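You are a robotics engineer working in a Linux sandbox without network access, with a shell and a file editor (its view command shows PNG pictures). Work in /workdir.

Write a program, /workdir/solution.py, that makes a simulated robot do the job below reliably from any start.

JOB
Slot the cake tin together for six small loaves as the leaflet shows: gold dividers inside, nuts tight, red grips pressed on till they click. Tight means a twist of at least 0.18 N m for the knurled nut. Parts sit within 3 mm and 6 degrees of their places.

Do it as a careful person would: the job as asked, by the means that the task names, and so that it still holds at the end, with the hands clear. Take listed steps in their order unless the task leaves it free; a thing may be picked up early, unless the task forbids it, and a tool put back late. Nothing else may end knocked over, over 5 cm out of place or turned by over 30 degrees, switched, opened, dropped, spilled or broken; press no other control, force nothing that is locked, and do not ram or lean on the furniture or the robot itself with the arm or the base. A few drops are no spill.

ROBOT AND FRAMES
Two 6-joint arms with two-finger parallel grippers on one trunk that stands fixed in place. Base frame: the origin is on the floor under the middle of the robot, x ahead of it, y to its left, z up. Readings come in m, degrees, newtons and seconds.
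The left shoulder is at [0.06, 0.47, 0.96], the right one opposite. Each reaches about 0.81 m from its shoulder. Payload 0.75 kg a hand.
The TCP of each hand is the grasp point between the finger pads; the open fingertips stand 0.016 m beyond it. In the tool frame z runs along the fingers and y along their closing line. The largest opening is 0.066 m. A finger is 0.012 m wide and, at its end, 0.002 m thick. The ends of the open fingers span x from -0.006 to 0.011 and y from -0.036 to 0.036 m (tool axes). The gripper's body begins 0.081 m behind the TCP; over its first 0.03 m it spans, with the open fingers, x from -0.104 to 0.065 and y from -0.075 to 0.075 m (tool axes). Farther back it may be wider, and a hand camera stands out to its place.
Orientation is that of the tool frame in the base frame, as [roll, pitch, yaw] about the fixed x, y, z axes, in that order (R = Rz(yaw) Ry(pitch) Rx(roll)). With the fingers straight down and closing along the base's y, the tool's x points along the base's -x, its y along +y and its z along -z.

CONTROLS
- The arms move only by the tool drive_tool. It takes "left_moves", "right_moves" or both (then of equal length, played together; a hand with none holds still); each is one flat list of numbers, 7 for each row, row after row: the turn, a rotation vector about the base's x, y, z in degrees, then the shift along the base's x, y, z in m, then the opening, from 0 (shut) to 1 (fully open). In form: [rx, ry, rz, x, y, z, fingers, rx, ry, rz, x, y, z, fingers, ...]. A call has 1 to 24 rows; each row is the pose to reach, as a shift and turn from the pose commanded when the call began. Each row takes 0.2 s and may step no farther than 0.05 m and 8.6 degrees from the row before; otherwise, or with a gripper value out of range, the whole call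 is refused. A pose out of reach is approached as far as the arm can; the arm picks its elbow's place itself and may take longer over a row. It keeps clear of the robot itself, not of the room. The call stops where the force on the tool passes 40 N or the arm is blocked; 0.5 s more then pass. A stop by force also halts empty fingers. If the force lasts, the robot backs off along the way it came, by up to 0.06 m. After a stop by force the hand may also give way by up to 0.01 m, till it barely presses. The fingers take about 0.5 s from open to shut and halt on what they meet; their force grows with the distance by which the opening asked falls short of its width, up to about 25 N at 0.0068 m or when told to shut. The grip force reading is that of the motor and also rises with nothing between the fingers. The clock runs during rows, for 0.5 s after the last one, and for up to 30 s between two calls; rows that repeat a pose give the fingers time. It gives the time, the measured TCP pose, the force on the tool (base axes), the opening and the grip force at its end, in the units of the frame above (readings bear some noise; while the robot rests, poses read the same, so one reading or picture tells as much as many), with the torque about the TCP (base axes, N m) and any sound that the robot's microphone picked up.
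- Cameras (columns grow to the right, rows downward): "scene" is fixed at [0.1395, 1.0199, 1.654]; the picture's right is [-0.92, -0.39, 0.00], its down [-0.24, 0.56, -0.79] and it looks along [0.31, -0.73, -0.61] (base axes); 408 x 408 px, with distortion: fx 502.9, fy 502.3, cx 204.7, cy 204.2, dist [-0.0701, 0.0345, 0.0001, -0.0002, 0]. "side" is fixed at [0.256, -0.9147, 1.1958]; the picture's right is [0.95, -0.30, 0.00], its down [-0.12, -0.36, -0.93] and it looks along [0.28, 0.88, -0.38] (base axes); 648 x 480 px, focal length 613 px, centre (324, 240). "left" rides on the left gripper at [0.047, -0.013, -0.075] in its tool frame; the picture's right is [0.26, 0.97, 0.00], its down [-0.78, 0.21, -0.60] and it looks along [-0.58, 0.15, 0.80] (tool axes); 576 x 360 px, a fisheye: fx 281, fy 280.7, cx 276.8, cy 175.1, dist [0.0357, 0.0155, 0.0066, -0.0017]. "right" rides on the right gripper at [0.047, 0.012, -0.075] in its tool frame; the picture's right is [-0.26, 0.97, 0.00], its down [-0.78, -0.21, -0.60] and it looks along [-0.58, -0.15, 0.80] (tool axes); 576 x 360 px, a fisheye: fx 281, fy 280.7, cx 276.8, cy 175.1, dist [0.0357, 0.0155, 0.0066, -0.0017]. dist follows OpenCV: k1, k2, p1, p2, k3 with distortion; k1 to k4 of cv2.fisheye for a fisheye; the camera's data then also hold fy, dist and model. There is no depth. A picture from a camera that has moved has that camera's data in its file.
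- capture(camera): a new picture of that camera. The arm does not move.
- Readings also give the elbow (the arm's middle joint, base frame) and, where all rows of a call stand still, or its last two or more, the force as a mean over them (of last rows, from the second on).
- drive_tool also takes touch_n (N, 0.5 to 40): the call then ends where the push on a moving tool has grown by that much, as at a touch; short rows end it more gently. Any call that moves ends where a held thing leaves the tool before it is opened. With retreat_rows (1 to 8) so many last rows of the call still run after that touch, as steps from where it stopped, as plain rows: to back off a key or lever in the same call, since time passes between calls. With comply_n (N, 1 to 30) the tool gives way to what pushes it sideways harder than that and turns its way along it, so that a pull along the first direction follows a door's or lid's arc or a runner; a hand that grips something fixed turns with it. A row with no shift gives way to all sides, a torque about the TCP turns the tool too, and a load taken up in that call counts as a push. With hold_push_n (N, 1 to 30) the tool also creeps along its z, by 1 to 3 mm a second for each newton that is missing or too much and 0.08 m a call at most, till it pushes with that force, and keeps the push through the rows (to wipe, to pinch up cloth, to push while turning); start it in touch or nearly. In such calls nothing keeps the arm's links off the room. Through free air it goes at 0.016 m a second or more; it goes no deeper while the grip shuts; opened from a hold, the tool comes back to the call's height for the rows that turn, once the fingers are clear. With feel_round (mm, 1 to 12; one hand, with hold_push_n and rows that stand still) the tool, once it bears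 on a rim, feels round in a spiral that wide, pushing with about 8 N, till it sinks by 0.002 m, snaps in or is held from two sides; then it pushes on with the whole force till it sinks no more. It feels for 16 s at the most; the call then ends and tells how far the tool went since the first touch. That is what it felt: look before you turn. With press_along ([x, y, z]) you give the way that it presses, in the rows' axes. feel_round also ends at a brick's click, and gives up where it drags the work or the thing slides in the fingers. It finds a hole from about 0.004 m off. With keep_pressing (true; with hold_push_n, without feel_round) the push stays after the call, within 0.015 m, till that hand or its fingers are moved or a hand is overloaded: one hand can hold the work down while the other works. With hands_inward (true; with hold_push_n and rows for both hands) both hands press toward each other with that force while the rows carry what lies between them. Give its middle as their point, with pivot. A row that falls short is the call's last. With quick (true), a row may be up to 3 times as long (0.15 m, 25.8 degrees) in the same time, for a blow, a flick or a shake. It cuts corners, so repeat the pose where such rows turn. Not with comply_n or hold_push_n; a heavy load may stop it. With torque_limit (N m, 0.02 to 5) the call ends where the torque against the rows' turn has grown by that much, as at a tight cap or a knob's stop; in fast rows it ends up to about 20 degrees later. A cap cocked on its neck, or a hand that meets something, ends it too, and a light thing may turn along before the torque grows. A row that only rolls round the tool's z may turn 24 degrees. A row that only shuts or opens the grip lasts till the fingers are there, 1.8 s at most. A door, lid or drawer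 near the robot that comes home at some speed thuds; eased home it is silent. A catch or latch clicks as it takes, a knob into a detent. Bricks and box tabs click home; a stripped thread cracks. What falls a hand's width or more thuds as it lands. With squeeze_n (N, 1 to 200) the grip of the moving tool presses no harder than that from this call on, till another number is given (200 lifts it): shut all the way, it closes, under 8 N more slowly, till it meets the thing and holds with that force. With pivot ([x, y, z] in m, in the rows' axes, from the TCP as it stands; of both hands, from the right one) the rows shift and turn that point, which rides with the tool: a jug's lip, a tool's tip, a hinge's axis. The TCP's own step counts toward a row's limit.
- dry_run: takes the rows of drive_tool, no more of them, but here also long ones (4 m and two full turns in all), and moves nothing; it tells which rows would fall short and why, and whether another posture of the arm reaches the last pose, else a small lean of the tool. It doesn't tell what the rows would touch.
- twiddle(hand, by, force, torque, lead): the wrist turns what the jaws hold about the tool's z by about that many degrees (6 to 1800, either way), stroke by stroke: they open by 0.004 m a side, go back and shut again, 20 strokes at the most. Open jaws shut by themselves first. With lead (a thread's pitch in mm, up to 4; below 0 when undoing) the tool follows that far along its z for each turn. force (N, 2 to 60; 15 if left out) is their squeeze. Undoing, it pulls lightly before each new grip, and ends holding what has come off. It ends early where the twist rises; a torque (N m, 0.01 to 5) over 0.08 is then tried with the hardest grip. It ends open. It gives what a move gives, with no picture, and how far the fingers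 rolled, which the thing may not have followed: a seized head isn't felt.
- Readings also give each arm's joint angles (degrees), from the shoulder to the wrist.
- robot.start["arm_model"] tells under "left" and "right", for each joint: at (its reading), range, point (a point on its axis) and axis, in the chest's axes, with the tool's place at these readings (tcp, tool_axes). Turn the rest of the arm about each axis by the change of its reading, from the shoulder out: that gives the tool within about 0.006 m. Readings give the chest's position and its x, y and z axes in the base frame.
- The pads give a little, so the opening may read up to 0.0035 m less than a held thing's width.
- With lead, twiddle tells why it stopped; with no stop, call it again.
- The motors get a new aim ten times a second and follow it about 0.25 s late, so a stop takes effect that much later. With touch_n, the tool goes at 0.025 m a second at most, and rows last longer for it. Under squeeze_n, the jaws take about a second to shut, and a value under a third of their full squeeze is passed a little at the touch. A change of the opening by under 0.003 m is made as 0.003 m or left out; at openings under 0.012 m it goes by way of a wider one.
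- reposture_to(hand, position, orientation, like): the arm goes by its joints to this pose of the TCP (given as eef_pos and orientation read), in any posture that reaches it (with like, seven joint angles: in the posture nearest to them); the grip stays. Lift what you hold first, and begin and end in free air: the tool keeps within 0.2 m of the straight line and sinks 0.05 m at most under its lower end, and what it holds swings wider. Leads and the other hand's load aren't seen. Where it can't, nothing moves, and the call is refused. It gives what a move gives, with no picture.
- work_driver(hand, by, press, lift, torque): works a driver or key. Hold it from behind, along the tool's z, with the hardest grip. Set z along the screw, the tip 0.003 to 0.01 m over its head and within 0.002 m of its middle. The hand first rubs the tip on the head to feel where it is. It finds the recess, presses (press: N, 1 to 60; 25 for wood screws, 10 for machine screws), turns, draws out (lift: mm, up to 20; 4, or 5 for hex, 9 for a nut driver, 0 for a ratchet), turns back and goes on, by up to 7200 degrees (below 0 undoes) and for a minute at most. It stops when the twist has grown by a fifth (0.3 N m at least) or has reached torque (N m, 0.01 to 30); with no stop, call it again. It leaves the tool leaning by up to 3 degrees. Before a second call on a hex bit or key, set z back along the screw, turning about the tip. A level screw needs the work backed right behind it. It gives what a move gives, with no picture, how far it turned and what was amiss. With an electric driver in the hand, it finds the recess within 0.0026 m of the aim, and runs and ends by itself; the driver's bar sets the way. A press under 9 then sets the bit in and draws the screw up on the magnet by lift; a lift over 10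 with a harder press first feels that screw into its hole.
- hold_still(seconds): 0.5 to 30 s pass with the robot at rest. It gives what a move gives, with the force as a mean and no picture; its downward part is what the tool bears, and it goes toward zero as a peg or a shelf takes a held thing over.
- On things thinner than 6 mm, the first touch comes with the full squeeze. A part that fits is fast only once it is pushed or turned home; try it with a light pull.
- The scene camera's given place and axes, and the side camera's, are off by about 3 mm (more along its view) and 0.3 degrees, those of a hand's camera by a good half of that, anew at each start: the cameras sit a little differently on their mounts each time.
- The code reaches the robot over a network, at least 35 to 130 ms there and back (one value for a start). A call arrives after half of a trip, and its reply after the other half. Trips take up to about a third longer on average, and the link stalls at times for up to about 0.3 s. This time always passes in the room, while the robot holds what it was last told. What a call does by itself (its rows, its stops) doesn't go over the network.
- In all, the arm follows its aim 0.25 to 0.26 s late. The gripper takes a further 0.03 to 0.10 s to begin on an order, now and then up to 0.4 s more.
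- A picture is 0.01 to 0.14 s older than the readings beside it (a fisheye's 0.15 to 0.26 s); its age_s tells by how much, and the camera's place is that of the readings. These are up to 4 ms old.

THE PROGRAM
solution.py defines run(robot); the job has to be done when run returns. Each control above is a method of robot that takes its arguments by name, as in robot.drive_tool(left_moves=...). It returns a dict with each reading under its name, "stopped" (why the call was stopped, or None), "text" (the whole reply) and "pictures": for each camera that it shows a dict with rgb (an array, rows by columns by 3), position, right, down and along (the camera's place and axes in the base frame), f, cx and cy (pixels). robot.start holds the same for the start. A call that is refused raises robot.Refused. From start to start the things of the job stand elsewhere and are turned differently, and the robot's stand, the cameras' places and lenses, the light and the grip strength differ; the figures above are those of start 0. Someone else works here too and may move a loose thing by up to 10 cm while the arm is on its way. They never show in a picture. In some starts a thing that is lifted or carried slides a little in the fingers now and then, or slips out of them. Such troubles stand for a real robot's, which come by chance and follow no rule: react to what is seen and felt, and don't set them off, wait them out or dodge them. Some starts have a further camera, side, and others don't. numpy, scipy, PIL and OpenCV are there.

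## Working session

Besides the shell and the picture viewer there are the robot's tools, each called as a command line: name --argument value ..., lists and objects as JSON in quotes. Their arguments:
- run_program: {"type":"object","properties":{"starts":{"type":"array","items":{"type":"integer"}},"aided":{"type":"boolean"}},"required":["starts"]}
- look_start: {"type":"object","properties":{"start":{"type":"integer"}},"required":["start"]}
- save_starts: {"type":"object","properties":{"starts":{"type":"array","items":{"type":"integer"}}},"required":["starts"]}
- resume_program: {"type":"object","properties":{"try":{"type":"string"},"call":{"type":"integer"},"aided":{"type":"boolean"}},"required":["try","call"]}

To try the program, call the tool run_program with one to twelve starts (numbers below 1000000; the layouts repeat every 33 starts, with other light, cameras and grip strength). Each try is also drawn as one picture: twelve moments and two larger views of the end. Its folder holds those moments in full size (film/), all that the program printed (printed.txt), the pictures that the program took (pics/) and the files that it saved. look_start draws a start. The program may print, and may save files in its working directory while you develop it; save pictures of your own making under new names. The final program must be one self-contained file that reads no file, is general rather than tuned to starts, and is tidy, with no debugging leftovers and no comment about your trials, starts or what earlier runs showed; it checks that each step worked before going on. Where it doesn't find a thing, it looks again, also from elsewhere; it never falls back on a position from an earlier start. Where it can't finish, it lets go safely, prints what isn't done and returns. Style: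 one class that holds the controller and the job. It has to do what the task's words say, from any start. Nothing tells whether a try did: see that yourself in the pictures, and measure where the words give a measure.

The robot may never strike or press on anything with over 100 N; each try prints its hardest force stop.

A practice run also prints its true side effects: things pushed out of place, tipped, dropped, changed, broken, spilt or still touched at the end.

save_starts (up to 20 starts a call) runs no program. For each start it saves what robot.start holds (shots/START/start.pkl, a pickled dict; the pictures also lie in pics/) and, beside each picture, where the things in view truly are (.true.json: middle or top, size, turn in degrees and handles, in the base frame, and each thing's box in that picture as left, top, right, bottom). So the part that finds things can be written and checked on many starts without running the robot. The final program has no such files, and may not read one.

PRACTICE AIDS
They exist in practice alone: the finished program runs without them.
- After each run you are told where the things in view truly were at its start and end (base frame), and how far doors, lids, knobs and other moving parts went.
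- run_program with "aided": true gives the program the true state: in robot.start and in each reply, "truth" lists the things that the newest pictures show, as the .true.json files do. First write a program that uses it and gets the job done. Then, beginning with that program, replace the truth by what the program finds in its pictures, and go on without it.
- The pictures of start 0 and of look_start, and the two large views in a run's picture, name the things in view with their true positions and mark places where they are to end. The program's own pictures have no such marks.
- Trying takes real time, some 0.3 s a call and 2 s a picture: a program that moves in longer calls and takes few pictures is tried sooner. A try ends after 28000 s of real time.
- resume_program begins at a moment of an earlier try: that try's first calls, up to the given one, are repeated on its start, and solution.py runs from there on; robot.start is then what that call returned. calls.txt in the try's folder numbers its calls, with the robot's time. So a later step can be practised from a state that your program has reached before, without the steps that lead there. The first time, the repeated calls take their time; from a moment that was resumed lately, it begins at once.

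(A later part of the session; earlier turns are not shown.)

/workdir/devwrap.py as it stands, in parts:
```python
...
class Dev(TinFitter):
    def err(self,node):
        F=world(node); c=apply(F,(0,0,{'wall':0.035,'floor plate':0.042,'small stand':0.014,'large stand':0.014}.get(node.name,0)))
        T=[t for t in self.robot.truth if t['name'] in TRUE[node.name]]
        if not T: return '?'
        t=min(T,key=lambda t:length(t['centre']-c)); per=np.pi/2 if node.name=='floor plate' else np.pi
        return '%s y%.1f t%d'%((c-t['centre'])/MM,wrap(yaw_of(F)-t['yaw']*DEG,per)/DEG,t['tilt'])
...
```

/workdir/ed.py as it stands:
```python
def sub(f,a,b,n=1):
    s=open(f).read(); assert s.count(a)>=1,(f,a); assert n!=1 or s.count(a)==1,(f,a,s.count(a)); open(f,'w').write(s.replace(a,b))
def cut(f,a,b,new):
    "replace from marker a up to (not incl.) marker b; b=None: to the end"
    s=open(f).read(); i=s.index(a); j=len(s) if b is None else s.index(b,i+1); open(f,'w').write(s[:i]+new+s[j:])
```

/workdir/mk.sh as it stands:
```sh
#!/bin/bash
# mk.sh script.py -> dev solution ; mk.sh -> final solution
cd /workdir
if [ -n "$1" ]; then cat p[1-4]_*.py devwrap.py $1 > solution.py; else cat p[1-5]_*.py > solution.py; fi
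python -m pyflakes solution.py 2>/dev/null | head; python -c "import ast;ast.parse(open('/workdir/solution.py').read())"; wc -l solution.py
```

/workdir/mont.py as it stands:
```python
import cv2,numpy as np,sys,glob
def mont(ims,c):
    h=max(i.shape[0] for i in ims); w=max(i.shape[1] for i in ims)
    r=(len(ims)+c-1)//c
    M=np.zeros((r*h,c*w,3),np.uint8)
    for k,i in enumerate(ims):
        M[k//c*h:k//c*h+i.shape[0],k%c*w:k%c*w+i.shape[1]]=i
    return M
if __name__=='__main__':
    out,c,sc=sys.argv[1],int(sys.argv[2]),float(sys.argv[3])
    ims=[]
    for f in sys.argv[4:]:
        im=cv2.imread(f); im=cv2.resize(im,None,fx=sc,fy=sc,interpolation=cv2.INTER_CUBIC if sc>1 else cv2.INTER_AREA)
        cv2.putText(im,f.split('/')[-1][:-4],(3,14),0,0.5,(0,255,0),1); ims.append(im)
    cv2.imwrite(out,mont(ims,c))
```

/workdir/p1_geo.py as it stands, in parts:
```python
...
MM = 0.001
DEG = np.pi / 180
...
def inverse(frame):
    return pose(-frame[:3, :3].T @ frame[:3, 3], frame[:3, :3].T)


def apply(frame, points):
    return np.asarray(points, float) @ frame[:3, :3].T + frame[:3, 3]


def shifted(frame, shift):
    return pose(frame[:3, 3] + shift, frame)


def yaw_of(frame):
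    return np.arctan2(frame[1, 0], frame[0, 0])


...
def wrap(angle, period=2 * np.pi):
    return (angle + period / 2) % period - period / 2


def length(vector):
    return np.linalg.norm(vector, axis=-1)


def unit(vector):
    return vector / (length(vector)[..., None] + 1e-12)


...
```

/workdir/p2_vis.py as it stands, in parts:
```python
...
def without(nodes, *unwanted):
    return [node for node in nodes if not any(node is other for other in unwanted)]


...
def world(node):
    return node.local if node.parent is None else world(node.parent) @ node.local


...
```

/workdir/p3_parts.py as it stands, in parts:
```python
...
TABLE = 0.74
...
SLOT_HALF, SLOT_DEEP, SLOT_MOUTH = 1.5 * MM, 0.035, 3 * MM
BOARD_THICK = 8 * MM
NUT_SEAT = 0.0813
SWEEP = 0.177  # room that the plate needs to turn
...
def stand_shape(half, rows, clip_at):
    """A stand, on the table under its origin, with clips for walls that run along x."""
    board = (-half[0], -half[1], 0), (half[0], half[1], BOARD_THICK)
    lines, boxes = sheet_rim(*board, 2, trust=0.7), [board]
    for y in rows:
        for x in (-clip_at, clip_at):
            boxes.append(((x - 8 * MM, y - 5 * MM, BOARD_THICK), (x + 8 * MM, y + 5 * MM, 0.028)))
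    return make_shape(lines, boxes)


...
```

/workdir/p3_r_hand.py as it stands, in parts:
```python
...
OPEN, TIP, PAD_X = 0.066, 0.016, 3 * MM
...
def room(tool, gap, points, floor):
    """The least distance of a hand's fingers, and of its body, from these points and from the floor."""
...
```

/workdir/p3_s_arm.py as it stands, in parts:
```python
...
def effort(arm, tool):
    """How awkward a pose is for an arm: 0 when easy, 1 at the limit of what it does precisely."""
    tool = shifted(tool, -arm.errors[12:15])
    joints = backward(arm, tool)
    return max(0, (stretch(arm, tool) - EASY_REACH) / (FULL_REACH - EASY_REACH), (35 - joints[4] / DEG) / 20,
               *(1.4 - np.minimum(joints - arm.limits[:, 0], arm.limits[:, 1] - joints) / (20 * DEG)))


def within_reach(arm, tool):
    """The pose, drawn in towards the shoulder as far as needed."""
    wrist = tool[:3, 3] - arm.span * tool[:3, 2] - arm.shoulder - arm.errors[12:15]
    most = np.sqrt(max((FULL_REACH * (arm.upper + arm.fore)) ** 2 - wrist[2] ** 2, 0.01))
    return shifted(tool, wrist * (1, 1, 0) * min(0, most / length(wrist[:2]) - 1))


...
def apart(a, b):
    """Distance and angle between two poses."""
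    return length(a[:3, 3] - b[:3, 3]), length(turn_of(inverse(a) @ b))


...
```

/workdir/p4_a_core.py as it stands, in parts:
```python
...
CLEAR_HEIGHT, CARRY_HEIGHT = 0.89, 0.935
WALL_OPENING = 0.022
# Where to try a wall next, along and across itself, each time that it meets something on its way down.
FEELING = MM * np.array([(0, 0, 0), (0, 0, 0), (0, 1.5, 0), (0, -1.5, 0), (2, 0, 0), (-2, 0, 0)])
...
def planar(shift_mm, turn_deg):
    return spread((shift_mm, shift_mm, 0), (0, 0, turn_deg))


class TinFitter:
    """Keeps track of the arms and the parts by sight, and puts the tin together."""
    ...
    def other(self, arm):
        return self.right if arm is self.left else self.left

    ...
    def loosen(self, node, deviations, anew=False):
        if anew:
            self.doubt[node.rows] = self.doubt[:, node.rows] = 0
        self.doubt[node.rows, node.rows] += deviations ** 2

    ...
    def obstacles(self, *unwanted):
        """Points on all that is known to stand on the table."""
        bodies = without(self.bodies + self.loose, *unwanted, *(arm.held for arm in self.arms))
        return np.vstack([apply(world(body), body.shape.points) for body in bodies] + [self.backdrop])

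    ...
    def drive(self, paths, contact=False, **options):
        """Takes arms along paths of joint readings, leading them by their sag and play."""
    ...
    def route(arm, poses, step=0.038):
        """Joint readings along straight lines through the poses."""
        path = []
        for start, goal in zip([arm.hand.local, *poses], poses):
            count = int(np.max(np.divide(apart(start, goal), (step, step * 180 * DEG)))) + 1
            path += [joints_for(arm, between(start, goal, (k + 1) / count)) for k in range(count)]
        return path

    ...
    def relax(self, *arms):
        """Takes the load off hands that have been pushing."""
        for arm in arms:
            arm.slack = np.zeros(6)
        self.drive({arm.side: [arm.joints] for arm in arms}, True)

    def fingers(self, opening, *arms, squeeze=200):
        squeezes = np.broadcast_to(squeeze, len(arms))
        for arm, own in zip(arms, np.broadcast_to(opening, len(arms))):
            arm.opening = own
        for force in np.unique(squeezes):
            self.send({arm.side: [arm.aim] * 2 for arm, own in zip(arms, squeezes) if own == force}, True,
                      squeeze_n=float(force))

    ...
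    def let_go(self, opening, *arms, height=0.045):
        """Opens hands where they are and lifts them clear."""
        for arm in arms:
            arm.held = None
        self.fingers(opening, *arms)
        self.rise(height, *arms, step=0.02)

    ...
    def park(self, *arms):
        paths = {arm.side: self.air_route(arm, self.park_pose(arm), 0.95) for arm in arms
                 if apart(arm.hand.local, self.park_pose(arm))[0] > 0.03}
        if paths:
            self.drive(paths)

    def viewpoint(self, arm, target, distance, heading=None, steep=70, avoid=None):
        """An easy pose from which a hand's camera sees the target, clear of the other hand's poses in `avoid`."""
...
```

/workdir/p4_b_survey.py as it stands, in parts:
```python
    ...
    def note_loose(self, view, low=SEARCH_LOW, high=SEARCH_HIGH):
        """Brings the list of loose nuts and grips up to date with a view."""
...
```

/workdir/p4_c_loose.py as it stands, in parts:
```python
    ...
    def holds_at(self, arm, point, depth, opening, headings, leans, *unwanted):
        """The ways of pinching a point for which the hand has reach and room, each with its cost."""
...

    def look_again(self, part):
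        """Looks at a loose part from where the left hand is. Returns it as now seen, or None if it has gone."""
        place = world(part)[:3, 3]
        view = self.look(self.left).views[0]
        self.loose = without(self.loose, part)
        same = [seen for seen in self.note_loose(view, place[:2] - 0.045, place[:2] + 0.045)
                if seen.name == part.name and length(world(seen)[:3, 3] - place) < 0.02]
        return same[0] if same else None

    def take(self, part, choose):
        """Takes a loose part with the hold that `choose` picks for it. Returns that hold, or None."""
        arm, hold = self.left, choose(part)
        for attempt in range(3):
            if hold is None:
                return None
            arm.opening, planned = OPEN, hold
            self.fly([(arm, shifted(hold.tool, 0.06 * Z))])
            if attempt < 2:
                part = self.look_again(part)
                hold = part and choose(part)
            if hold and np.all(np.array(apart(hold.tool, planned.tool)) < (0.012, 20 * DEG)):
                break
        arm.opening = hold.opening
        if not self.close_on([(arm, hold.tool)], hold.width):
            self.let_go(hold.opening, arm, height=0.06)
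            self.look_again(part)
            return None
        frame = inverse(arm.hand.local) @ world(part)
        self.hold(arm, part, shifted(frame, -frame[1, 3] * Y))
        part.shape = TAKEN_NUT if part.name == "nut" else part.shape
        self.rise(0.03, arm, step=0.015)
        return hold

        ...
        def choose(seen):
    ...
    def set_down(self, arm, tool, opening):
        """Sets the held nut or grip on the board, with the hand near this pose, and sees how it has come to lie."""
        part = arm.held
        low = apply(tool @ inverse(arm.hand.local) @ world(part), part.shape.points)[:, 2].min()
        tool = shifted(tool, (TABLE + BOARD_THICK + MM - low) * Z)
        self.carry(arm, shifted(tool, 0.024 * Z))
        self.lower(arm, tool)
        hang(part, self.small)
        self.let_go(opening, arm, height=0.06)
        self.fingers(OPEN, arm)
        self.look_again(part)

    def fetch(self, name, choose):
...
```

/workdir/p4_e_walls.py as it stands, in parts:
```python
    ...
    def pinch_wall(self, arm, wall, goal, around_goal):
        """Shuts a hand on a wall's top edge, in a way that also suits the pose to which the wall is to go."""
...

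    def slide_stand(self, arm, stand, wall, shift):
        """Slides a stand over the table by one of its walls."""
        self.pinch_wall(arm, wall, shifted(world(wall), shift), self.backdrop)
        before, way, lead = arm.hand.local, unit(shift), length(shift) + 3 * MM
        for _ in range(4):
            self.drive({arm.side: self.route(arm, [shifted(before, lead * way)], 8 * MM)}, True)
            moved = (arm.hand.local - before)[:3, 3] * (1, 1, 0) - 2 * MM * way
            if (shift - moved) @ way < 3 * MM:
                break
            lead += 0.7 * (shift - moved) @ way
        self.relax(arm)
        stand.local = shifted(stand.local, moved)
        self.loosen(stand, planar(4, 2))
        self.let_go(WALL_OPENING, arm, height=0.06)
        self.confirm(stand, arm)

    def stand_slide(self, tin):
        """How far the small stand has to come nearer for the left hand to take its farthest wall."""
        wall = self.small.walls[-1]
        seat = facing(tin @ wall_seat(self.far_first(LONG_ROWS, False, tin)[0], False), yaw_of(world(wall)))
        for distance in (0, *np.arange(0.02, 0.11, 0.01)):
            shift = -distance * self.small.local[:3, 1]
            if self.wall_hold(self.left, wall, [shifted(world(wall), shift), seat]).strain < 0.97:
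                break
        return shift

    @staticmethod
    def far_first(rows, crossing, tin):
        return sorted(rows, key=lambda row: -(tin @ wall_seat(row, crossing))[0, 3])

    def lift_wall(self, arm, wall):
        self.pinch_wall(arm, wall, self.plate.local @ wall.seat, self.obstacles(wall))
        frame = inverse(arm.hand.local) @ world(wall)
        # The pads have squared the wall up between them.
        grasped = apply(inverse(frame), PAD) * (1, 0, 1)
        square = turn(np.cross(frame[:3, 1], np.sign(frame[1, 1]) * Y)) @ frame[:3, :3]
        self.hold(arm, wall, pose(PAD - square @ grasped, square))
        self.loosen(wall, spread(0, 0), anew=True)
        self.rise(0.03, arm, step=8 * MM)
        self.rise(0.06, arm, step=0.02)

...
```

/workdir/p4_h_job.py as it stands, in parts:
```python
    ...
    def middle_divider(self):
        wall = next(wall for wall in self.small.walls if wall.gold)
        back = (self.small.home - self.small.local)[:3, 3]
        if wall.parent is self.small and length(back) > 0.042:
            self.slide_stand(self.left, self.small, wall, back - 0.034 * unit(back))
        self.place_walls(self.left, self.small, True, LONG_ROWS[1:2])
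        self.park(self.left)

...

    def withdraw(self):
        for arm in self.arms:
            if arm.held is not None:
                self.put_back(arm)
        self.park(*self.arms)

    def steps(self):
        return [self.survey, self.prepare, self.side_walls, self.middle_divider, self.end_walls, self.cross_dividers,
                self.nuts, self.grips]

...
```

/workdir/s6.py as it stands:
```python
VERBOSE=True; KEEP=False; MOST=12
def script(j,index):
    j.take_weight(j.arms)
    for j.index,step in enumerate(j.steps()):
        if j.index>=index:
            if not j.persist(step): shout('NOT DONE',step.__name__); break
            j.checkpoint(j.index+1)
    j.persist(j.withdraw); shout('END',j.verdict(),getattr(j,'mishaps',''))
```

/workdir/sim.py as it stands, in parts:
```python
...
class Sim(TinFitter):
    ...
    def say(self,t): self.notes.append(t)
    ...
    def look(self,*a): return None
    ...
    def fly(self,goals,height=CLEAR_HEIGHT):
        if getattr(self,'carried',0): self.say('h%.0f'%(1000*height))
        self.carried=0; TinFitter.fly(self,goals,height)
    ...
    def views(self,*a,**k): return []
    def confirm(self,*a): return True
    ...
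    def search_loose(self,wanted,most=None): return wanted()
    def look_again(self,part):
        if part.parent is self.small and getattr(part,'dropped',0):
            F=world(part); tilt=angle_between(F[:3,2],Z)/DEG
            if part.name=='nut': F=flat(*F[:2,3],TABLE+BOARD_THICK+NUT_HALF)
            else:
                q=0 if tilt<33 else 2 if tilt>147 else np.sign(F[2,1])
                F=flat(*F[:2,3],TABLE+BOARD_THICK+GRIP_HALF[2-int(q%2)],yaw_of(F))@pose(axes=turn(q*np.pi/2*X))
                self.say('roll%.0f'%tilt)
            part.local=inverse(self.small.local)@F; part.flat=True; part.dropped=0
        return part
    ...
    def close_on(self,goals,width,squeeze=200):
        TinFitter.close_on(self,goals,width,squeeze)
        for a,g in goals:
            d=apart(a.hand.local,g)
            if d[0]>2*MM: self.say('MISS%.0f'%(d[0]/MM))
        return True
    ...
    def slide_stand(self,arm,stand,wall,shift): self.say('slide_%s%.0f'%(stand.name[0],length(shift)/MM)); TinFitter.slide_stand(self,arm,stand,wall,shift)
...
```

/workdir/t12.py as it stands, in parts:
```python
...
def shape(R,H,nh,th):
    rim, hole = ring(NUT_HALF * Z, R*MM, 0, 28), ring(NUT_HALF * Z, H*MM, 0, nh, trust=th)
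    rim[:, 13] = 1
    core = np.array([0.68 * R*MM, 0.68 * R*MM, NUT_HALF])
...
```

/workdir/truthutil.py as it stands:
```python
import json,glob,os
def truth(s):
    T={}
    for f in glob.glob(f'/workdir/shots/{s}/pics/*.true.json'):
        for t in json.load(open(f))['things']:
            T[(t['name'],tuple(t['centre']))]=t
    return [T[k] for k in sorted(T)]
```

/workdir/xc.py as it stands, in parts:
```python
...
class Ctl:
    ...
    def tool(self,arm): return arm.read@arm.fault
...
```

```bash
cd /workdir; cat > e1.py <<'EOF'
from ed import *
cut('p4_c_loose.py','    def look_again(self, part):','        arm.opening = hold.opening\n','''    def hover(self, tool):
        """A pose over this one of the left hand, from which its camera sees what the fingers point at."""
        way, points = tool[:3, 2] / tool[2, 2] if tool[2, 0] < 0 else Z, self.obstacles()
        for height in (0.06, 0.08, 0.1, 0.12):
            over = within_reach(self.left, shifted(tool, height * way))
            if min(room(over, OPEN, points, TABLE)) > 0.012:
                break
        return over

    def look_again(self, part, tool):
        """Looks at a loose part from over a pose of the left hand. Returns it as now seen, or None if it has gone."""
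        arm, place = self.left, world(part)[:3, 3]
        arm.opening = OPEN
        for attempt in range(2):
            self.fly([(arm, self.viewpoint(arm, place, 0.22) if attempt else self.hover(tool))])
            view = self.look(arm).views[0]
            self.loose = without(self.loose, part)
            reach = 0.12 if attempt else 0.045
            for seen in self.note_loose(view, place[:2] - reach, place[:2] + reach):
                if seen.name == part.name and length(world(seen)[:3, 3] - place) < 0.02:
                    return seen
        return None

    def take(self, part, choose):
        """Takes a loose part with the hold that `choose` picks for it. Returns that hold, or None."""
        arm, hold = self.left, choose(part)
        for _ in range(3):
            part = hold and self.look_again(part, hold.tool)
            hold = part and choose(part)
            if hold is None:
                return None
            if np.all(np.array(apart(arm.hand.local, self.hover(hold.tool))) < (0.022, 20 * DEG)):
                break
        else:
            self.fly([(arm, self.hover(hold.tool))])
''')
sub('p4_c_loose.py','''            self.let_go(hold.opening, arm, height=0.06)
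            self.look_again(part)
''','''            self.let_go(hold.opening, arm)
            self.look_again(part, hold.tool)
''')
sub('p4_c_loose.py','''        self.let_go(opening, arm, height=0.06)
        self.fingers(OPEN, arm)
        self.look_again(part)
''','''        self.let_go(opening, arm, height=0.06)
        self.fingers(OPEN, arm)
        self.look_again(part, tool)
''')
EOF
python e1.py; cat p3_s_arm.py | sed -n 95,162p; sed -n 60,140p sim.py
```

```text
                            for change in 1e-5 * np.eye(len(errors))])


def arm_doubt(arm):
    """The covariance of an arm's errors: together they turn the hand by degrees, but shift it by millimetres only."""
    place = (0.45, arm.shoulder[1] / 2, 0.9)
    link = error_link(arm, backward(arm, pose(place, hand_axes(bearing(arm, place)))), 0 * ARM_DOUBT)[:3]
    doubt = np.diag(ARM_DOUBT ** 2)
    return doubt - doubt @ link.T @ np.linalg.solve(link @ doubt @ link.T + (3 * MM) ** 2 * np.eye(3), link @ doubt)


def joints_for(arm, goal):
    """The readings at which the tool really is at the goal."""
    zeros, flex, base, tool, drift = arm.errors.reshape(5, 6)
    frame = pose(arm.shoulder) @ inverse(nudge(base)) @ pose(-arm.shoulder) @ goal @ inverse(nudge(tool + drift))
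    joints = backward(arm, frame) - zeros
    return joints - flex * gravity_torques(arm, joints)


EASY_REACH, FULL_REACH = 0.93, 0.972


def effort(arm, tool):
    """How awkward a pose is for an arm: 0 when easy, 1 at the limit of what it does precisely."""
    tool = shifted(tool, -arm.errors[12:15])
    joints = backward(arm, tool)
    return max(0, (stretch(arm, tool) - EASY_REACH) / (FULL_REACH - EASY_REACH), (35 - joints[4] / DEG) / 20,
               *(1.4 - np.minimum(joints - arm.limits[:, 0], arm.limits[:, 1] - joints) / (20 * DEG)))


def within_reach(arm, tool):
    """The pose, drawn in towards the shoulder as far as needed."""
    wrist = tool[:3, 3] - arm.span * tool[:3, 2] - arm.shoulder - arm.errors[12:15]
    most = np.sqrt(max((FULL_REACH * (arm.upper + arm.fore)) ** 2 - wrist[2] ** 2, 0.01))
    return shifted(tool, wrist * (1, 1, 0) * min(0, most / length(wrist[:2]) - 1))


def bearing(arm, point):
    """The heading from an arm's shoulder to a point."""
    return np.arctan2(point[1] - arm.shoulder[1], point[0] - arm.shoulder[0])


def between(a, b, share):
    """The pose part of the way from one pose to another."""
    return pose(a[:3, 3] + share * (b[:3, 3] - a[:3, 3]), turn(share * turn_of(b @ inverse(a))) @ a[:3, :3])


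def apart(a, b):
    """Distance and angle between two poses."""
    return length(a[:3, 3] - b[:3, 3]), length(turn_of(inverse(a) @ b))


HAND_BOXES = MM * np.array([[(-22, -75, -115), (22, 75, -81)], [(-104, -35, -150), (0, 35, -81)],
                            [(0, -30, -125), (65, 30, -81)], [(-35, -35, -215), (35, 35, -100)]])


def arm_solids(arm, joints, gap, tool=None):
    """Boxes that stand for an arm, with their poses."""
    read, elbow, wrist = forward(arm, joints)
    fingers = [np.sort(np.array([(-x, gap / 2, low), (x * 0.8, gap / 2 + thick, high)]) * (1, side, 1), 0)
               for x, thick, low, high in MM * np.array([(9, 7, 0, 16), (17, 14, -20, 0), (27, 25, -81, -20)])
               for side in (-1, 1)]
    solids = [(read if tool is None else tool, np.vstack([HAND_BOXES, fingers]))]
    pitch = turn(joints[0] * Z) @ Y
    for a, b, half in ((arm.shoulder - 0.13 * Z, arm.shoulder, 0.07), (arm.shoulder, elbow, 0.05), (elbow, wrist, 0.04)):
        axes = np.column_stack([np.cross(pitch, unit(b - a)), pitch, unit(b - a)])
        solids.append((pose(a, axes), np.array([[(-half, -half, -0.03), (half, half, length(b - a) + 0.03)]])))
    return solids
        return True
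    def wall_hold(self,*a):
        h=TinFitter.wall_hold(self,*a); self.last=h; return h
    def lift_wall(self,arm,wall):
        TinFitter.lift_wall(self,arm,wall); h=self.last
        self.say('%s(%.0f,%.0f,%.1f)'%(arm.side[0],apply(h.tool,PAD)[0]/MM,angle_between(h.tool[:3,2],-Z)/DEG,h.strain))
    def slide_stand(self,arm,stand,wall,shift): self.say('slide_%s%.0f'%(stand.name[0],length(shift)/MM)); TinFitter.slide_stand(self,arm,stand,wall,shift)
    def plan_turn(self,frames):
        p=TinFitter.plan_turn(self,frames); self.say('turn%d/%d'%(len(p[0].tools),len(frames))+''.join('n' for t in p if t.width>0.02)); return p
    def monitor(self,h,tool,q,gap):
        arm=self.left if h=='left' else self.right; o=self.other(arm); ot=forward(o,self.robot.q[o.side])[0]
        def low(k,v):
            if v<self.worst.get(k,(1,))[0]: self.worst[k]=(v,'/'.join([f.name for f in traceback.extract_stack() if f.name not in ('<module>','trial','monitor','low','drive_tool','send','drive')][-3:])+' '+h[0]+str(tool[:3,3].round(2))+str(ot[:3,3].round(2) if k!='body' else ''))
        low('hands',hands_gap(tool,ot)+0.004)
        P=self.obstacles(); n=len(self.backdrop); low('body',room(tool,gap,P[:-n],TABLE)[1]); low('easel',room(tool,gap,P[-n:],0)[1])
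        if arm.held is not None and arm.held.name=='wall':
            P=apply(tool@inverse(arm.hand.local)@world(arm.held),arm.held.shape.points); low('wall-hand',min(room(ot,OPEN,P,0)))
def trial(s,steps):
    r=Mock(s,False); j=Sim(r); j.setup(s); t=time.time()
    try:
        for step in j.steps()[:steps]: j.stage=step.__name__; step()
    except RuntimeError as e: j.say('FAIL %s: %s'%(j.stage,e))
    print(s,'cpu%.0f t%.0f n%d'%(time.time()-t,r.clock,r.n),' '.join(j.notes),{k:'%.0f@%s'%(v[0]/MM,v[1]) for k,v in j.worst.items() if v[0]<0.004},flush=True)
    return j
if __name__=='__main__':
    for s in map(int,sys.argv[1:]): trial(s,99)
```

```bash
cd /workdir; cat > e2.py <<'EOF'
from ed import *
sub('p4_c_loose.py','self.let_go(hold.opening, arm)\n','self.let_go(hold.opening, arm, height=0.06)\n')
cut('p4_e_walls.py','    def slide_stand(','    def stand_slide(','''    def slide_stand(self, arm, stand, wall, shift):
        """Slides a stand over the table by one of its walls."""
        self.pinch_wall(arm, wall, shifted(world(wall), shift), self.backdrop)
        self.drag(arm, stand, shift, WALL_OPENING)

    def drag(self, arm, stand, shift, opening):
        """Shifts a stand on which a hand has shut, and lets go of it."""
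        before, way, lead = arm.hand.local, unit(shift), length(shift) + 3 * MM
        for _ in range(4):
            self.drive({arm.side: self.route(arm, [shifted(before, lead * way)], 8 * MM)}, True)
            moved = (arm.hand.local - before)[:3, 3] * (1, 1, 0) - 2 * MM * way
            if (shift - moved) @ way < 3 * MM:
                break
            lead += 0.7 * (shift - moved) @ way
        self.relax(arm)
        stand.local = shifted(stand.local, moved)
        self.loosen(stand, planar(4, 2))
        self.let_go(opening, arm, height=0.06)
        self.confirm(stand, arm)

    def return_stand(self, arm, stand):
        """Slides an empty stand back by one of its clips, if it has come far from where it stood."""
        arm.opening = OPEN
        self.fly([(arm, self.viewpoint(arm, stand.local[:3, 3], 0.3))], CARRY_HEIGHT)
        self.loosen(stand, planar(3, 1))
        self.confirm(stand, arm)
        for _ in range(4):
            seen = stand.local
            back = (stand.home - seen)[:3, 3]
            if length(back) < STAND_LEEWAY:
                return
            shift, headings = back - 0.02 * unit(back), yaw_of(seen) + np.array([0.5, -0.5]) * np.pi
            holds = [hold for clip in stand.shape.boxes[1:] for hold in self.holds_at(
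                arm, apply(seen, clip.mean(0) + 3 * MM * Z), 5 * MM, CLIP_OPENING, headings, range(0, 41, 8), stand)]
            tool = min(holds, key=lambda hold: hold.cost + effort(arm, shifted(hold.tool, shift)) ** 2).tool
            arm.opening = CLIP_OPENING
            self.fly([(arm, shifted(tool, 0.06 * Z))])
            self.confirm(stand, arm)
            if self.close_on([(arm, stand.local @ inverse(seen) @ tool)], CLIP_LONG):
                self.drag(arm, stand, shift, CLIP_OPENING)
            else:
                self.let_go(CLIP_OPENING, arm, height=0.06)
        raise RuntimeError(f"can't slide the {stand.name} back")

''')
sub('p4_a_core.py','WALL_OPENING = 0.022\n','WALL_OPENING, CLIP_OPENING = 0.022, 0.036\nSTAND_LEEWAY = 0.042\n')
sub('p4_h_job.py','length(back) > 0.042','length(back) > STAND_LEEWAY')
sub('p3_parts.py','BOARD_THICK = 8 * MM\n','BOARD_THICK, CLIP_LONG = 8 * MM, 16 * MM\n')
sub('p3_parts.py','boxes.append(((x - 8 * MM, y - 5 * MM, BOARD_THICK), (x + 8 * MM, y + 5 * MM, 0.028)))','boxes.append(((x - CLIP_LONG / 2, y - 5 * MM, BOARD_THICK), (x + CLIP_LONG / 2, y + 5 * MM, 0.028)))')
sub('p4_h_job.py','''    def withdraw(self):''','''    def stands_back(self):
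        for arm, stand in zip(self.arms, (self.small, self.large)):
            self.park(self.other(arm))
            self.return_stand(arm, stand)

    def withdraw(self):''')
sub('p4_h_job.py','self.nuts, self.grips]','self.nuts, self.grips, self.stands_back]')
sub('devwrap.py','''    def slide_stand(self,arm,stand,wall,shift):
        b=stand.local; TinFitter.slide_stand(self,arm,stand,wall,shift); self.say('slid',stand.name,shift/MM,'got',(stand.local-b)[:2,3]/MM,'%.1f'%(wrap(yaw_of(stand.local)-yaw_of(b))/DEG),self.err(wall))''','''    def drag(self,arm,stand,shift,o):
        b=stand.local; g=arm.gap; TinFitter.drag(self,arm,stand,shift,o); self.say('slid',stand.name,shift/MM,'got',(stand.local-b)[:2,3]/MM,'%.1f'%(wrap(yaw_of(stand.local)-yaw_of(b))/DEG),self.err(stand),'gap %.1f'%(g/MM))
    def return_stand(self,arm,stand):
        TinFitter.return_stand(self,arm,stand); self.say('stand',(stand.local-stand.home)[:2,3]/MM,self.err(stand))
    def look_again(self,part,tool):
        n=self.robot.n; p=TinFitter.look_again(self,part,tool)
        if p is None or self.robot.n-n>3: self.say('  look_again',part.name,world(part)[:3,3]/MM,'lean %.0f'%(np.arcsin(-tool[2,0])/DEG),'calls',self.robot.n-n,p and self.err(p),'| old',self.err(part))
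        return p''')
sub('sim.py','def look_again(self,part):','def look_again(self,part,tool):\n        self.left.opening=OPEN; self.fly([(self.left,self.hover(tool))])')
sub('s6.py','MOST=12','MOST=5')
EOF
python e2.py; ./mk.sh s6.py; grep -n "checkpoint 7" runs/043_start{3,7,12}/log.txt | head -12; python sim.py 13 | cut -c1-900
```

```text
2771 solution.py
runs/043_start3/log.txt:47:== checkpoint 7 call 871 t=1270
runs/043_start3/log.txt:62:== checkpoint 7 call 958 t=1424
runs/043_start3/log.txt:90:== checkpoint 7 call 1023 t=1629
runs/043_start3/log.txt:118:== checkpoint 7 call 1090 t=1828
runs/043_start3/log.txt:146:== checkpoint 7 call 1157 t=2029
runs/043_start3/log.txt:174:== checkpoint 7 call 1224 t=2232
runs/043_start3/log.txt:202:== checkpoint 7 call 1291 t=2435
runs/043_start3/log.txt:230:== checkpoint 7 call 1358 t=2638
runs/043_start3/log.txt:258:== checkpoint 7 call 1425 t=2837
runs/043_start3/log.txt:286:== checkpoint 7 call 1492 t=3039
runs/043_start3/log.txt:314:== checkpoint 7 call 1559 t=3240
runs/043_start7/log.txt:53:== checkpoint 7 call 862 t=1268
13 cpu22 t987 n687 move_grip h810 roll90 slide_l37 turn14/14 slide_s100 l(-14,40,1.0) l(-14,40,1.0) slide_s67 l(-44,40,1.1) r(-18,0,0.1) r(-18,0,0.0) r(-18,0,0.0) r(-18,0,0.0) turn7/7 h810 nut0.4 turn17/17 h810 nut0.6 turn14/14 h840 nut0.4 turn14/17nn turn5/5n move_nut h810 h810 nut0.6 turn16/16nn h810 press(32,0.4) turn18/31nn turn14/14nn move_grip h810 roll6 h810 press(32,0.4) {}
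```

View /workdir/start0/pics/000_left.png

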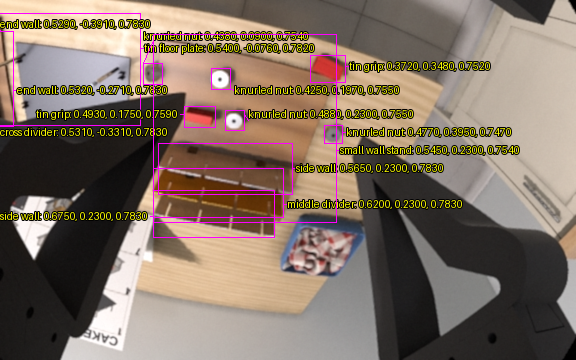

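```bash
cd /workdir; (echo "STAND_LEEWAY=0.028"; cat s6.py) > s7.py; ./mk.sh s7.py
```

```text
2772 solution.py
```

resume_program --try "043_start3" --call 958 --aided true

```text
start 3: the program ran to its end; ended at 1631 s after 124 calls; force stops 0; side effects: none; picture: runs/044_start3/film.png
truly, at the start (base frame, m): tin floor plate middle [0.476, -0.025, 0.782], turned -87.0 degrees; side wall middle [0.515, 0.28, 0.783], turned -90.0 degrees; side wall middle [0.625, 0.28, 0.783], turned -90.0 degrees; middle divider middle [0.57, 0.28, 0.783], turned -90.0 degrees; end wall middle [0.505, -0.223, 0.783], turned -1.0 degrees; end wall middle [0.504, -0.343, 0.783], turned -1.0 degrees; cross divider middle [0.505, -0.283, 0.783], turned -1.0 degrees; cross divider middle [0.503, -0.403, 0.783], turned -1.0 degrees; knurled nut middle [0.518, 0.478, 0.747], turned 177.0 degrees; knurled nut middle [0.366, 0.464, 0.747], turned 74.0 degrees; knurled nut middle [0.375, 0.247, 0.755], turned -90.0 degrees; knurled nut middle [0.414, 0.154, 0.755], turned -114.0 degrees; tin grip middle [0.402, 0.405, 0.756], turned -54.0 degrees; tin grip middle [0.454, 0.206, 0.756], turned -32.0 degrees; small wall stand middle [0.495, 0.28, 0.754], turned -90.0 degrees
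truly, at the end (base frame, m): tin floor plate middle [0.395, 0.004, 0.782], turned 87.0 degrees; side wall middle [0.484, 0.0, 0.779], turned 87.0 degrees; side wall middle [0.304, 0.008, 0.779], turned 87.0 degrees; middle divider middle [0.395, 0.004, 0.779], turned 88.0 degrees; end wall middle [0.398, 0.094, 0.779], turned 177.0 degrees; end wall middle [0.39, -0.086, 0.779], turned 177.0 degrees; cross divider middle [0.395, 0.034, 0.779], turned 177.0 degrees; cross divider middle [0.393, -0.026, 0.779], turned 177.0 degrees; knurled nut middle [0.301, 0.107, 0.821], turned -77.0 degrees; knurled nut middle [0.292, -0.09, 0.821], turned -116.0 degrees; knurled nut middle [0.498, 0.098, 0.821], turned -121.0 degrees; knurled nut middle [0.489, -0.099, 0.821], turned -84.0 degrees; tin grip middle [0.305, 0.008, 0.812], turned -93.0 degrees; tin grip middle [0.484, 0.0, 0.812], turned 87.0 degrees; large wall stand middle [0.507, -0.333, 0.754], turned -91.0 degrees; small wall stand middle [0.5, 0.286, 0.754], turned -91.0 degrees
END wall 1.1 0.2 0.9 1.2 1.4 0.7 0.9 | nut 0.6 0.6 0.6 0.6 | grip 0.9 1.3 | tilt 0 | s 11 | l 20 []
```

```bash
cd /workdir; cat runs/044_start3/log.txt | cut -c1-200; ./mk.sh s6.py
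```

```text
1425s #960 move grip [418.4 243.8 756.1] [1.4 1.8 0.1] y0.4 t90
1438s #964   look_again grip [419.2 244.4 756.1] lean 48 calls 4 [-3.9  6.1 -0. ] y0.6 t90 | old [2.2 2.4 0.1] y0.4 t90
1454s #968   look_again grip [413.4 248.1 756. ] lean 48 calls 4 [2.4 2.3 0. ] y0.7 t90 | old [-3.6  6.1 -0. ] y0.6 t90
1468s #972   look_again grip [419.5 244.3 756. ] lean 48 calls 4 [-3.5  6.  -0. ] y0.6 t90 | old [2.5 2.3 0. ] y0.7 t90
1503s #985   lower left -0.2 [-1.3  0.6] Fz 5.2
1508s #990  moved True [(array([422.4, 215.9, 758.8]), '[ 2.4  0.9 -0.2] y-0.2 t0')]
1508s #990 move grip [422.4 215.9 758.8] [ 2.4  0.9 -0.2] y-0.2 t0
1537s #1004   lower left -1.7 [-0.4  1.3] Fz 1.7
1542s #1009  moved True [(array([421.3, 246.6, 759.1]), '[2.3 1.6 0.1] y0.1 t0')]
1569s #1027  held [ 2.6  1.  -0.6] y0.2 t1 | plate [ 3.   1.3 -0. ] y0.4 t0 | pad [-0.1 -0.3  0.3  0.1  0.7  0.3]
1575s #1035  held [ 2.5  1.3 -0.2] y0.2 t1 | plate [ 3.1  1.4 -0. ] y0.3 t0 | pad [ 0.1 -0.3 -0.   0.2  0.8  0.5]
1583s #1043   lower left 1.2 [ 0.1 -0.4] Fz 4.7
   [sound] 1590s #1050 snap
1591s #1051  press True steps 7 sank 1.6 lean 34
1594s #1055 grip grid [ 0.  -0.9  0.2] max 1.4
== checkpoint 7 call 1056 t=1596
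== checkpoint 8 call 1056 t=1596
1602s #1059 stand [4.5 9.5] [1.3 3.6 0. ] y0.1 t0
1623s #1076 slid large stand [-0.5 14.4  0. ] got [ 2.6 14.9] -1.3 [3.4 0.2 0. ] y89.9 t0 gap 15.9
1623s #1076 stand [  4.8 -19.8] [3.4 0.2 0. ] y89.9 t0
== checkpoint 9 call 1077 t=1625
END wall 1.1 0.2 0.9 1.2 1.4 0.7 0.9 | nut 0.6 0.6 0.6 0.6 | grip 0.9 1.3 | tilt 0 | s 11 | l 20 []
end calls 1082 t 1631.1
2771 solution.py
```

View /workdir/runs/044_start3/film.png

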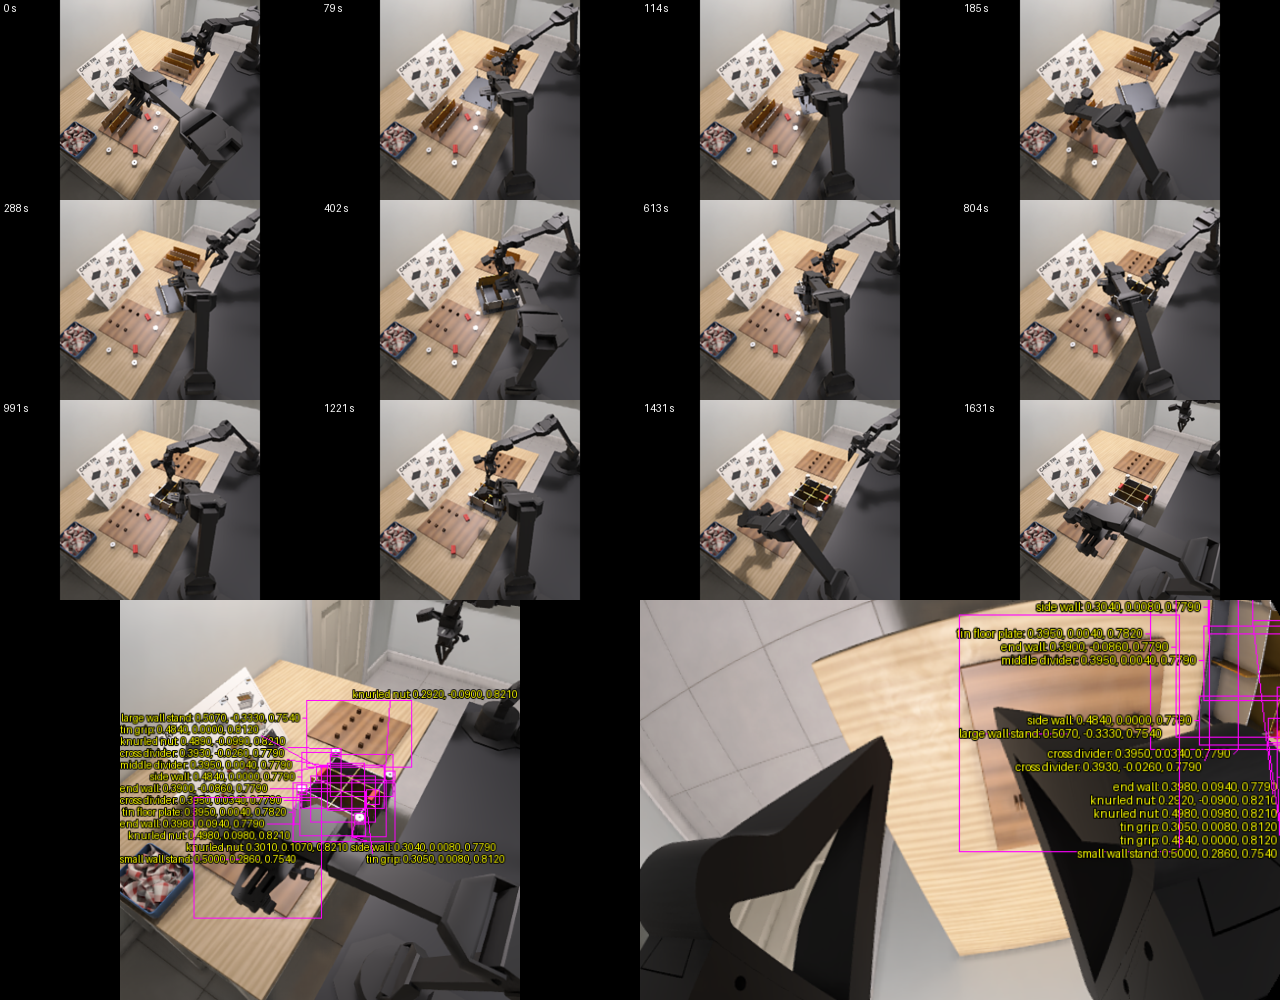

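```bash
cd /workdir; cat rv.py pk.py; ls runs/044_start3/pics | grep png | head -12; cat p3_q_loose.py
```

```text
import pickle,sys,glob,json,os
exec(''.join(open(f).read() for f in sorted(glob.glob('/workdir/p[1-4]_*.py'))))
from mont import mont
from truthutil import truth
_d=open('/workdir/dev.py').read(); exec(_d[_d.index('def draw'):])
np.set_printoptions(precision=4,suppress=True,linewidth=200)
def job_of(run,k=-1):
    fs=sorted(glob.glob(f'/workdir/runs/{run}/ck_*.pkl'),key=lambda f:float(f.split('ck_')[1][:-4]))
    index,state,n=pickle.load(open(fs[k],'rb')); j=TinFitter.__new__(TinFitter); j.__dict__.update(state); return j
def shot_of(run,name):
    s=json.load(open(f'/workdir/runs/{run}/pics/{name}.json')); s['rgb']=cv2.imread(f'/workdir/runs/{run}/pics/{name}.png')[...,::-1].copy(); return s
def view_of(j,run,name):
    s=shot_of(run,name); j.robot=Record(capture=lambda camera:dict(pictures={camera:s})); return j.hand_view(j.left if 'left' in name else j.right)
def last_pics(run,n=2): return sorted((os.path.basename(f)[:-4] for f in glob.glob(f'/workdir/runs/{run}/pics/*.png')),key=lambda s:int(s.split('_')[0]))[-n:]
def pic_of_call(run,n):
    "name of the picture taken by call n (captures are matched in order)"
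    caps=[int(l.split()[0]) for l in open(f'/workdir/runs/{run}/calls.txt') if 'capture' in l]
    names=[p for p in last_pics(run,100000) if not p.startswith('000')]
    return names[len(names)-len(caps)+max(i for i,c in enumerate(caps) if c<=n)]
def job_at(run,clock):
    fs=sorted(glob.glob(f'/workdir/runs/{run}/ck_*.pkl'),key=lambda f:float(f.split('ck_')[1][:-4]))
    return job_of(run,max(i for i,f in enumerate(fs) if float(f.split('ck_')[1][:-4])<=clock+1))
import sys,glob,os,cv2,numpy as np
# pk.py cols run:name ... -> v/a.png
cols=int(sys.argv[1]); I=[]
for a in sys.argv[2:]:
    run,name=a.split(':'); f=glob.glob(f'/workdir/runs/{run}/pics/{name}*.png')[0]
    im=cv2.imread(f); s=min(480/im.shape[1],300/im.shape[0]); im=cv2.resize(im,None,fx=s,fy=s,interpolation=cv2.INTER_AREA); c=np.zeros((300,480,3),np.uint8); c[:im.shape[0],:im.shape[1]]=im
    cv2.putText(c,run[4:]+' '+os.path.basename(f)[:-4],(4,16),0,0.55,(0,255,255),2); I.append(c)
while len(I)%cols: I.append(I[0]*0)
cv2.imwrite('/workdir/v/a.png',np.vstack([np.hstack(I[i:i+cols]) for i in range(0,len(I),cols)]))
1023_left.png
1025_left.png
1027_left.png
1029_left.png
1031_left.png
1033_left.png
1052_left.png
1055_left.png
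1071_left.png
1074_left.png
1088_left.png
1089_right.png


# ---------------------------------------------------------- nuts and grips

NUT_RADIUS, NUT_HALF = 13.4 * MM, 7.5 * MM
GRIP_HALF, GRIP_ROOT = MM * np.array([22, 8, 11.5]), 2.7 * MM
THREAD, NUT_HOLD, NUT_OPENING, PITCH = 6.2 * MM, 0.013, 0.043, 1 * MM
STROKE, LIGHT_SQUEEZE, TIGHT_TWIST, WRIST_FRICTION = 163 * DEG, 10, 0.235, 0.03
SEARCH_LOW, SEARCH_HIGH = (0.2, -0.3), (0.75, 0.72)


def nut_shape(on_wood):
    """A nut around its middle, with the face that shows towards z: seen from afar on the wood, or from close by."""
    if on_wood:
        rim, hole = ring(NUT_HALF * Z, NUT_RADIUS, 0, 28), ring(NUT_HALF * Z, 2.9 * MM, 0, 10, trust=0.7)
        rim[:, 13] = 1
    else:
        face = (NUT_HALF - MM) * Z
        rim, hole = ring(face, 13.1 * MM, 0, 28, trust=0.6), ring(face, 3.25 * MM, 0, 16, trust=1.5)
    core = np.array([0.68 * NUT_RADIUS, 0.68 * NUT_RADIUS, rim[0, 2]])
    shape = make_shape([rim, hole], [(-core, core)])
    shape.points = np.vstack([rim[:, :3], rim[::2, :3] * (1, 1, -1)])
    return shape


def grip_shape():
    """A grip around its middle, along x, with its slot open towards -z."""
    x, y, z = GRIP_HALF
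    lines = box_edges(-GRIP_HALF + 0.2 * MM, GRIP_HALF - 0.2 * MM, spacing=2.5 * MM)
    boxes = [((-x, -y, GRIP_ROOT), (x, y, z))]
    for side in (-1, 1):
        lines.append(line((-x, side * y, GRIP_ROOT), (x, side * y, GRIP_ROOT), np.zeros(3), trust=1.5,
                          strip=0.6 * MM * Z, spacing=2.5 * MM))
        lines.append(line((-x, side * 2.7 * MM, -z), (x, side * 2.7 * MM, -z), np.zeros(3), spacing=2.5 * MM))
        boxes.append(np.sort([(-x, side * MM, -z), (x, side * y, GRIP_ROOT)], 0))
    return make_shape(lines, boxes)


NUT, TAKEN_NUT, GRIP = nut_shape(True), nut_shape(False), grip_shape()


def grip_seat(row):
    """The place of a grip on the plate."""
    return pose((0, row, WALL_FOOT + WALL_HIGH - GRIP_ROOT))


def spot_nuts(view, solids, low=SEARCH_LOW, high=SEARCH_HIGH):
    """Places where a view shows a dark hole in a grey disc, the likeliest first."""
    grid = table_grid(low, high, TABLE + 0.019, MM)
    pixels, seen = grid_pixels(view, grid, solids)
    logs = np.log(pick_up(view.smooth, pixels, 255) + 10)
    light, cool = cv2.GaussianBlur(logs.mean(2), (0, 0), 0.8), logs[..., 2] - logs[..., 0]
    around = np.zeros((17, 17), np.uint8)
    around[tuple(np.round(circle(7.5, 24) + 8).astype(int).T)] = 1
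    hole = np.where(seen, cv2.erode(light, around) - light, 0)
    spots = np.argwhere((hole > 0.04) & (hole == cv2.dilate(hole, np.ones((11, 11), np.uint8))))
    if not len(spots):
        return []
    inner, outer = (pick_up(cool, spots[:, None, ::-1] + circle(radius)) for radius in (8, 20))
    merit = np.sqrt(hole[tuple(spots.T)]) * (np.percentile(inner, 20, 1) - np.percentile(outer, 60, 1))
    return [pose(grid[tuple(spots[i])]) for i in np.argsort(-merit)[:8] if merit[i] > 0.004]


def redness(view):
    """How surely each pixel shows red plastic, from 0 to 1."""
    if view.red is None:
        logs = np.log(view.smooth + 8)
        red = logs[..., 0] - 2 * logs[..., 1] + logs[..., 2]
        view.red = np.clip((red - np.median(red) - 0.17) / 0.16, 0, 1) * (logs[..., 0] - logs[..., 1] > 0.3)
    return view.red


def spot_grips(view, solids, low=SEARCH_LOW, high=SEARCH_HIGH):
    """Level poses of the red patches in a view that are as large as a grip, along their length."""
    grid = table_grid(low, high, TABLE + 0.017, 2 * MM)
    pixels, seen = grid_pixels(view, grid, solids)
    count, labels = cv2.connectedComponents(((pick_up(redness(view), pixels) > 0.5) & seen).astype(np.uint8))
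    found = []
    for label in np.flatnonzero(np.bincount(labels.ravel())[1:] * 4 > 300) + 1:
        points = grid[labels == label].astype(np.float32)
        middle, size, angle = cv2.minAreaRect(points[:, :2] / MM)
        if max(size) < 110:
            found.append(flat(*np.multiply(middle, MM), points[0, 2], (angle + 90 * (size[1] > size[0])) * DEG))
    return found


def red_overlap(view, grip):
    """The pixels around a grip's outline that the picture's red agrees with, and those that it doesn't."""
    pixels = project(view.shot, apply(inverse(world(view.node)) @ grip, box_corners(-GRIP_HALF, GRIP_HALF)))
    if not in_picture(view.shot, pixels, -40).all():
        return 0.0, 0.0
    drawn = np.zeros(view.free.shape, np.uint8)
    cv2.fillConvexPoly(drawn, cv2.convexHull(np.round(pixels * 16).astype(np.int32)), 255, cv2.LINE_AA, 4)
    near = (cv2.dilate(drawn, np.ones((15, 15), np.uint8)) > 0) * view.free * (view.smooth[..., 0] > 0.4 * view.level)
    drawn, red = drawn / 255, redness(view)
    return np.sum(near * np.minimum(drawn, red)), np.sum(near * np.abs(drawn - red))


def dark_marks(view, grip):
    """How well the dark lines on a grip's faces agree with its groove and slot, from -1 to 1."""
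    to_camera = inverse(world(view.node)) @ grip

    def darkness(middle, across, width):
        offsets = np.add.outer(np.linspace(-1, 1, 5) * MM, np.array([-1, 0, 1]) * width).ravel()
        points = middle + offsets[:, None, None] * across + np.linspace(-16, 16, 9)[:, None] * MM * X
        pixels = project(view.shot, apply(to_camera, points))
        seen = (pick_up(view.free, pixels) > 0.99).all(0)
        if seen.sum() < 3:
            return 0.0
        light = np.log(pick_up(view.smooth, pixels).sum(2) + 20)[:, seen].mean(1).reshape(-1, 3)
        return np.clip(np.max(light[:, ::2].min(1) - light[:, 1]) / (25 * width), 0, 1)

    agreement = 0.0
    for normal in (Y, -Y, Z, -Z):
        face = normal * GRIP_HALF
        facing = np.clip(2 * unit(inverse(to_camera)[:3, 3] - face) @ normal - 0.6, 0, 1)
        if normal[1]:
            agreement += facing * (darkness(face + GRIP_ROOT * Z, Z, 2.5 * MM) - darkness(face - GRIP_ROOT * Z, Z, 2.5 * MM))
        else:
            agreement += facing * (0.5 - darkness(face, Y, 5 * MM)) * normal[2]
    return agreement


def slide_to(frame, eye, height):
    """The pose, slid along the line of sight to a height."""
    return pose(eye + (frame[:3, 3] - eye) * (height - eye[2]) / (frame[2, 3] - eye[2]), frame)


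def fit_nut(views, spot, floors, edge, others):
    """The pose of a nut whose hole shows at a spot: flat on one of the floors, or leaning on an edge."""
    eye, results = world(views[-1].node)[:3, 3], []
    rests = [(floor, 0) for floor in floors] + [(TABLE, lean * DEG) for lean in (22, 38) if edge is not None]
    for floor, lean in rests:
        face = pose(spot[:3, 3], turn((edge or 0) * Z) @ turn(lean * Y))
        face = slide_to(face, eye, floor + NUT_RADIUS * np.sin(lean) + 2 * NUT_HALF * np.cos(lean))
        node = make_node(face @ pose(-NUT_HALF * Z), None, NUT)
        doubt = spread((3, 3, 0.8), (2, 5, 0) if lean else (0.4, 0.4, 0))
        merit = fit(views, [node], [node], doubt, others, draws=400, rounds=3).total
        results.append(Record(frame=node.local, merit=merit, flat=not lean))
    return max(results, key=lambda result: result.merit + 0.05 * result.flat)


def fit_grip(views, spot, floors, edge, others):
    """The pose of a grip near a level spot, whichever way up it lies."""
    eye, results = world(views[-1].node)[:3, 3], []
    for quarter in range(4):
        node = make_node(shifted(spot, -4 * MM * Z))
        grip = make_node(pose(axes=turn(quarter * 90 * DEG * X)), node, GRIP)
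        loose = fit(views, [grip], [node], spread((3, 3, 4), (10, 6, 6)), others, draws=1200, rounds=3)
        level, low = flat(*node.local[:3, 3], yaw_of(node.local)), apply(world(grip), GRIP.points)[:, 2].min()
        frame = slide_to(world(grip), eye, level[2, 3] + TABLE - low) if low < TABLE + 9 * MM else world(grip)
        result = Record(frame=frame, merit=loose.total - 0.01 * loose.strain ** 2, flat=False)
        for height in np.add(floors, GRIP_HALF[2 - quarter % 2]):
            if abs(height - level[2, 3]) < 9 * MM and not result.flat:
                node.local = slide_to(level, eye, height)
                lying = fit(views, [grip], [node], spread((2, 2, 0.6), (0.4, 0.4, 3)), others, draws=300)
                if lying.total > (0.6 if edge is None else 0.85) * loose.total:
                    result = Record(frame=world(grip), merit=lying.total, flat=True)
        agree, differ = np.sum([red_overlap(view, result.frame) for view in views], 0)
        result.merit += 2 * (agree / (agree + differ + 1) - 0.8)
        result.merit += 0.3 * np.mean([dark_marks(view, result.frame) for view in views])
        results.append(result)
    return max(results, key=lambda result: result.merit)


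def roll_cost(arm, part, frame):
    """How badly it serves to let go of a nut or grip in this pose: nuts are wanted flat, grips on their slots.

    A grip that stays on its side should at least be turned, best with its slot to the arm's right.
    """
    tilt = angle_between(frame[:3, 2], Z) / DEG
    if part.name == "nut":
        return np.interp(tilt, (0, 42, 50), (0, 2, 20))
    slot = np.arctan2(-frame[1, 2], -frame[0, 2]) - bearing(arm, frame[:3, 3])
    awkward = 1 + np.sin(slot) + 3 * (apart(frame, world(part))[1] < 30 * DEG)
    return np.interp(tilt, (0, 18, 30, 45, 90, 125, 145), (0, 1.5, 12, 12, 8, 10, 22)) + awkward * (tilt > 30)
```

```bash
cd /workdir; python pk.py 3 044_start3:1025 044_start3:1027 044_start3:1029 044_start3:1031 044_start3:1033 044_start3:1052
```

```text
(no output)
```

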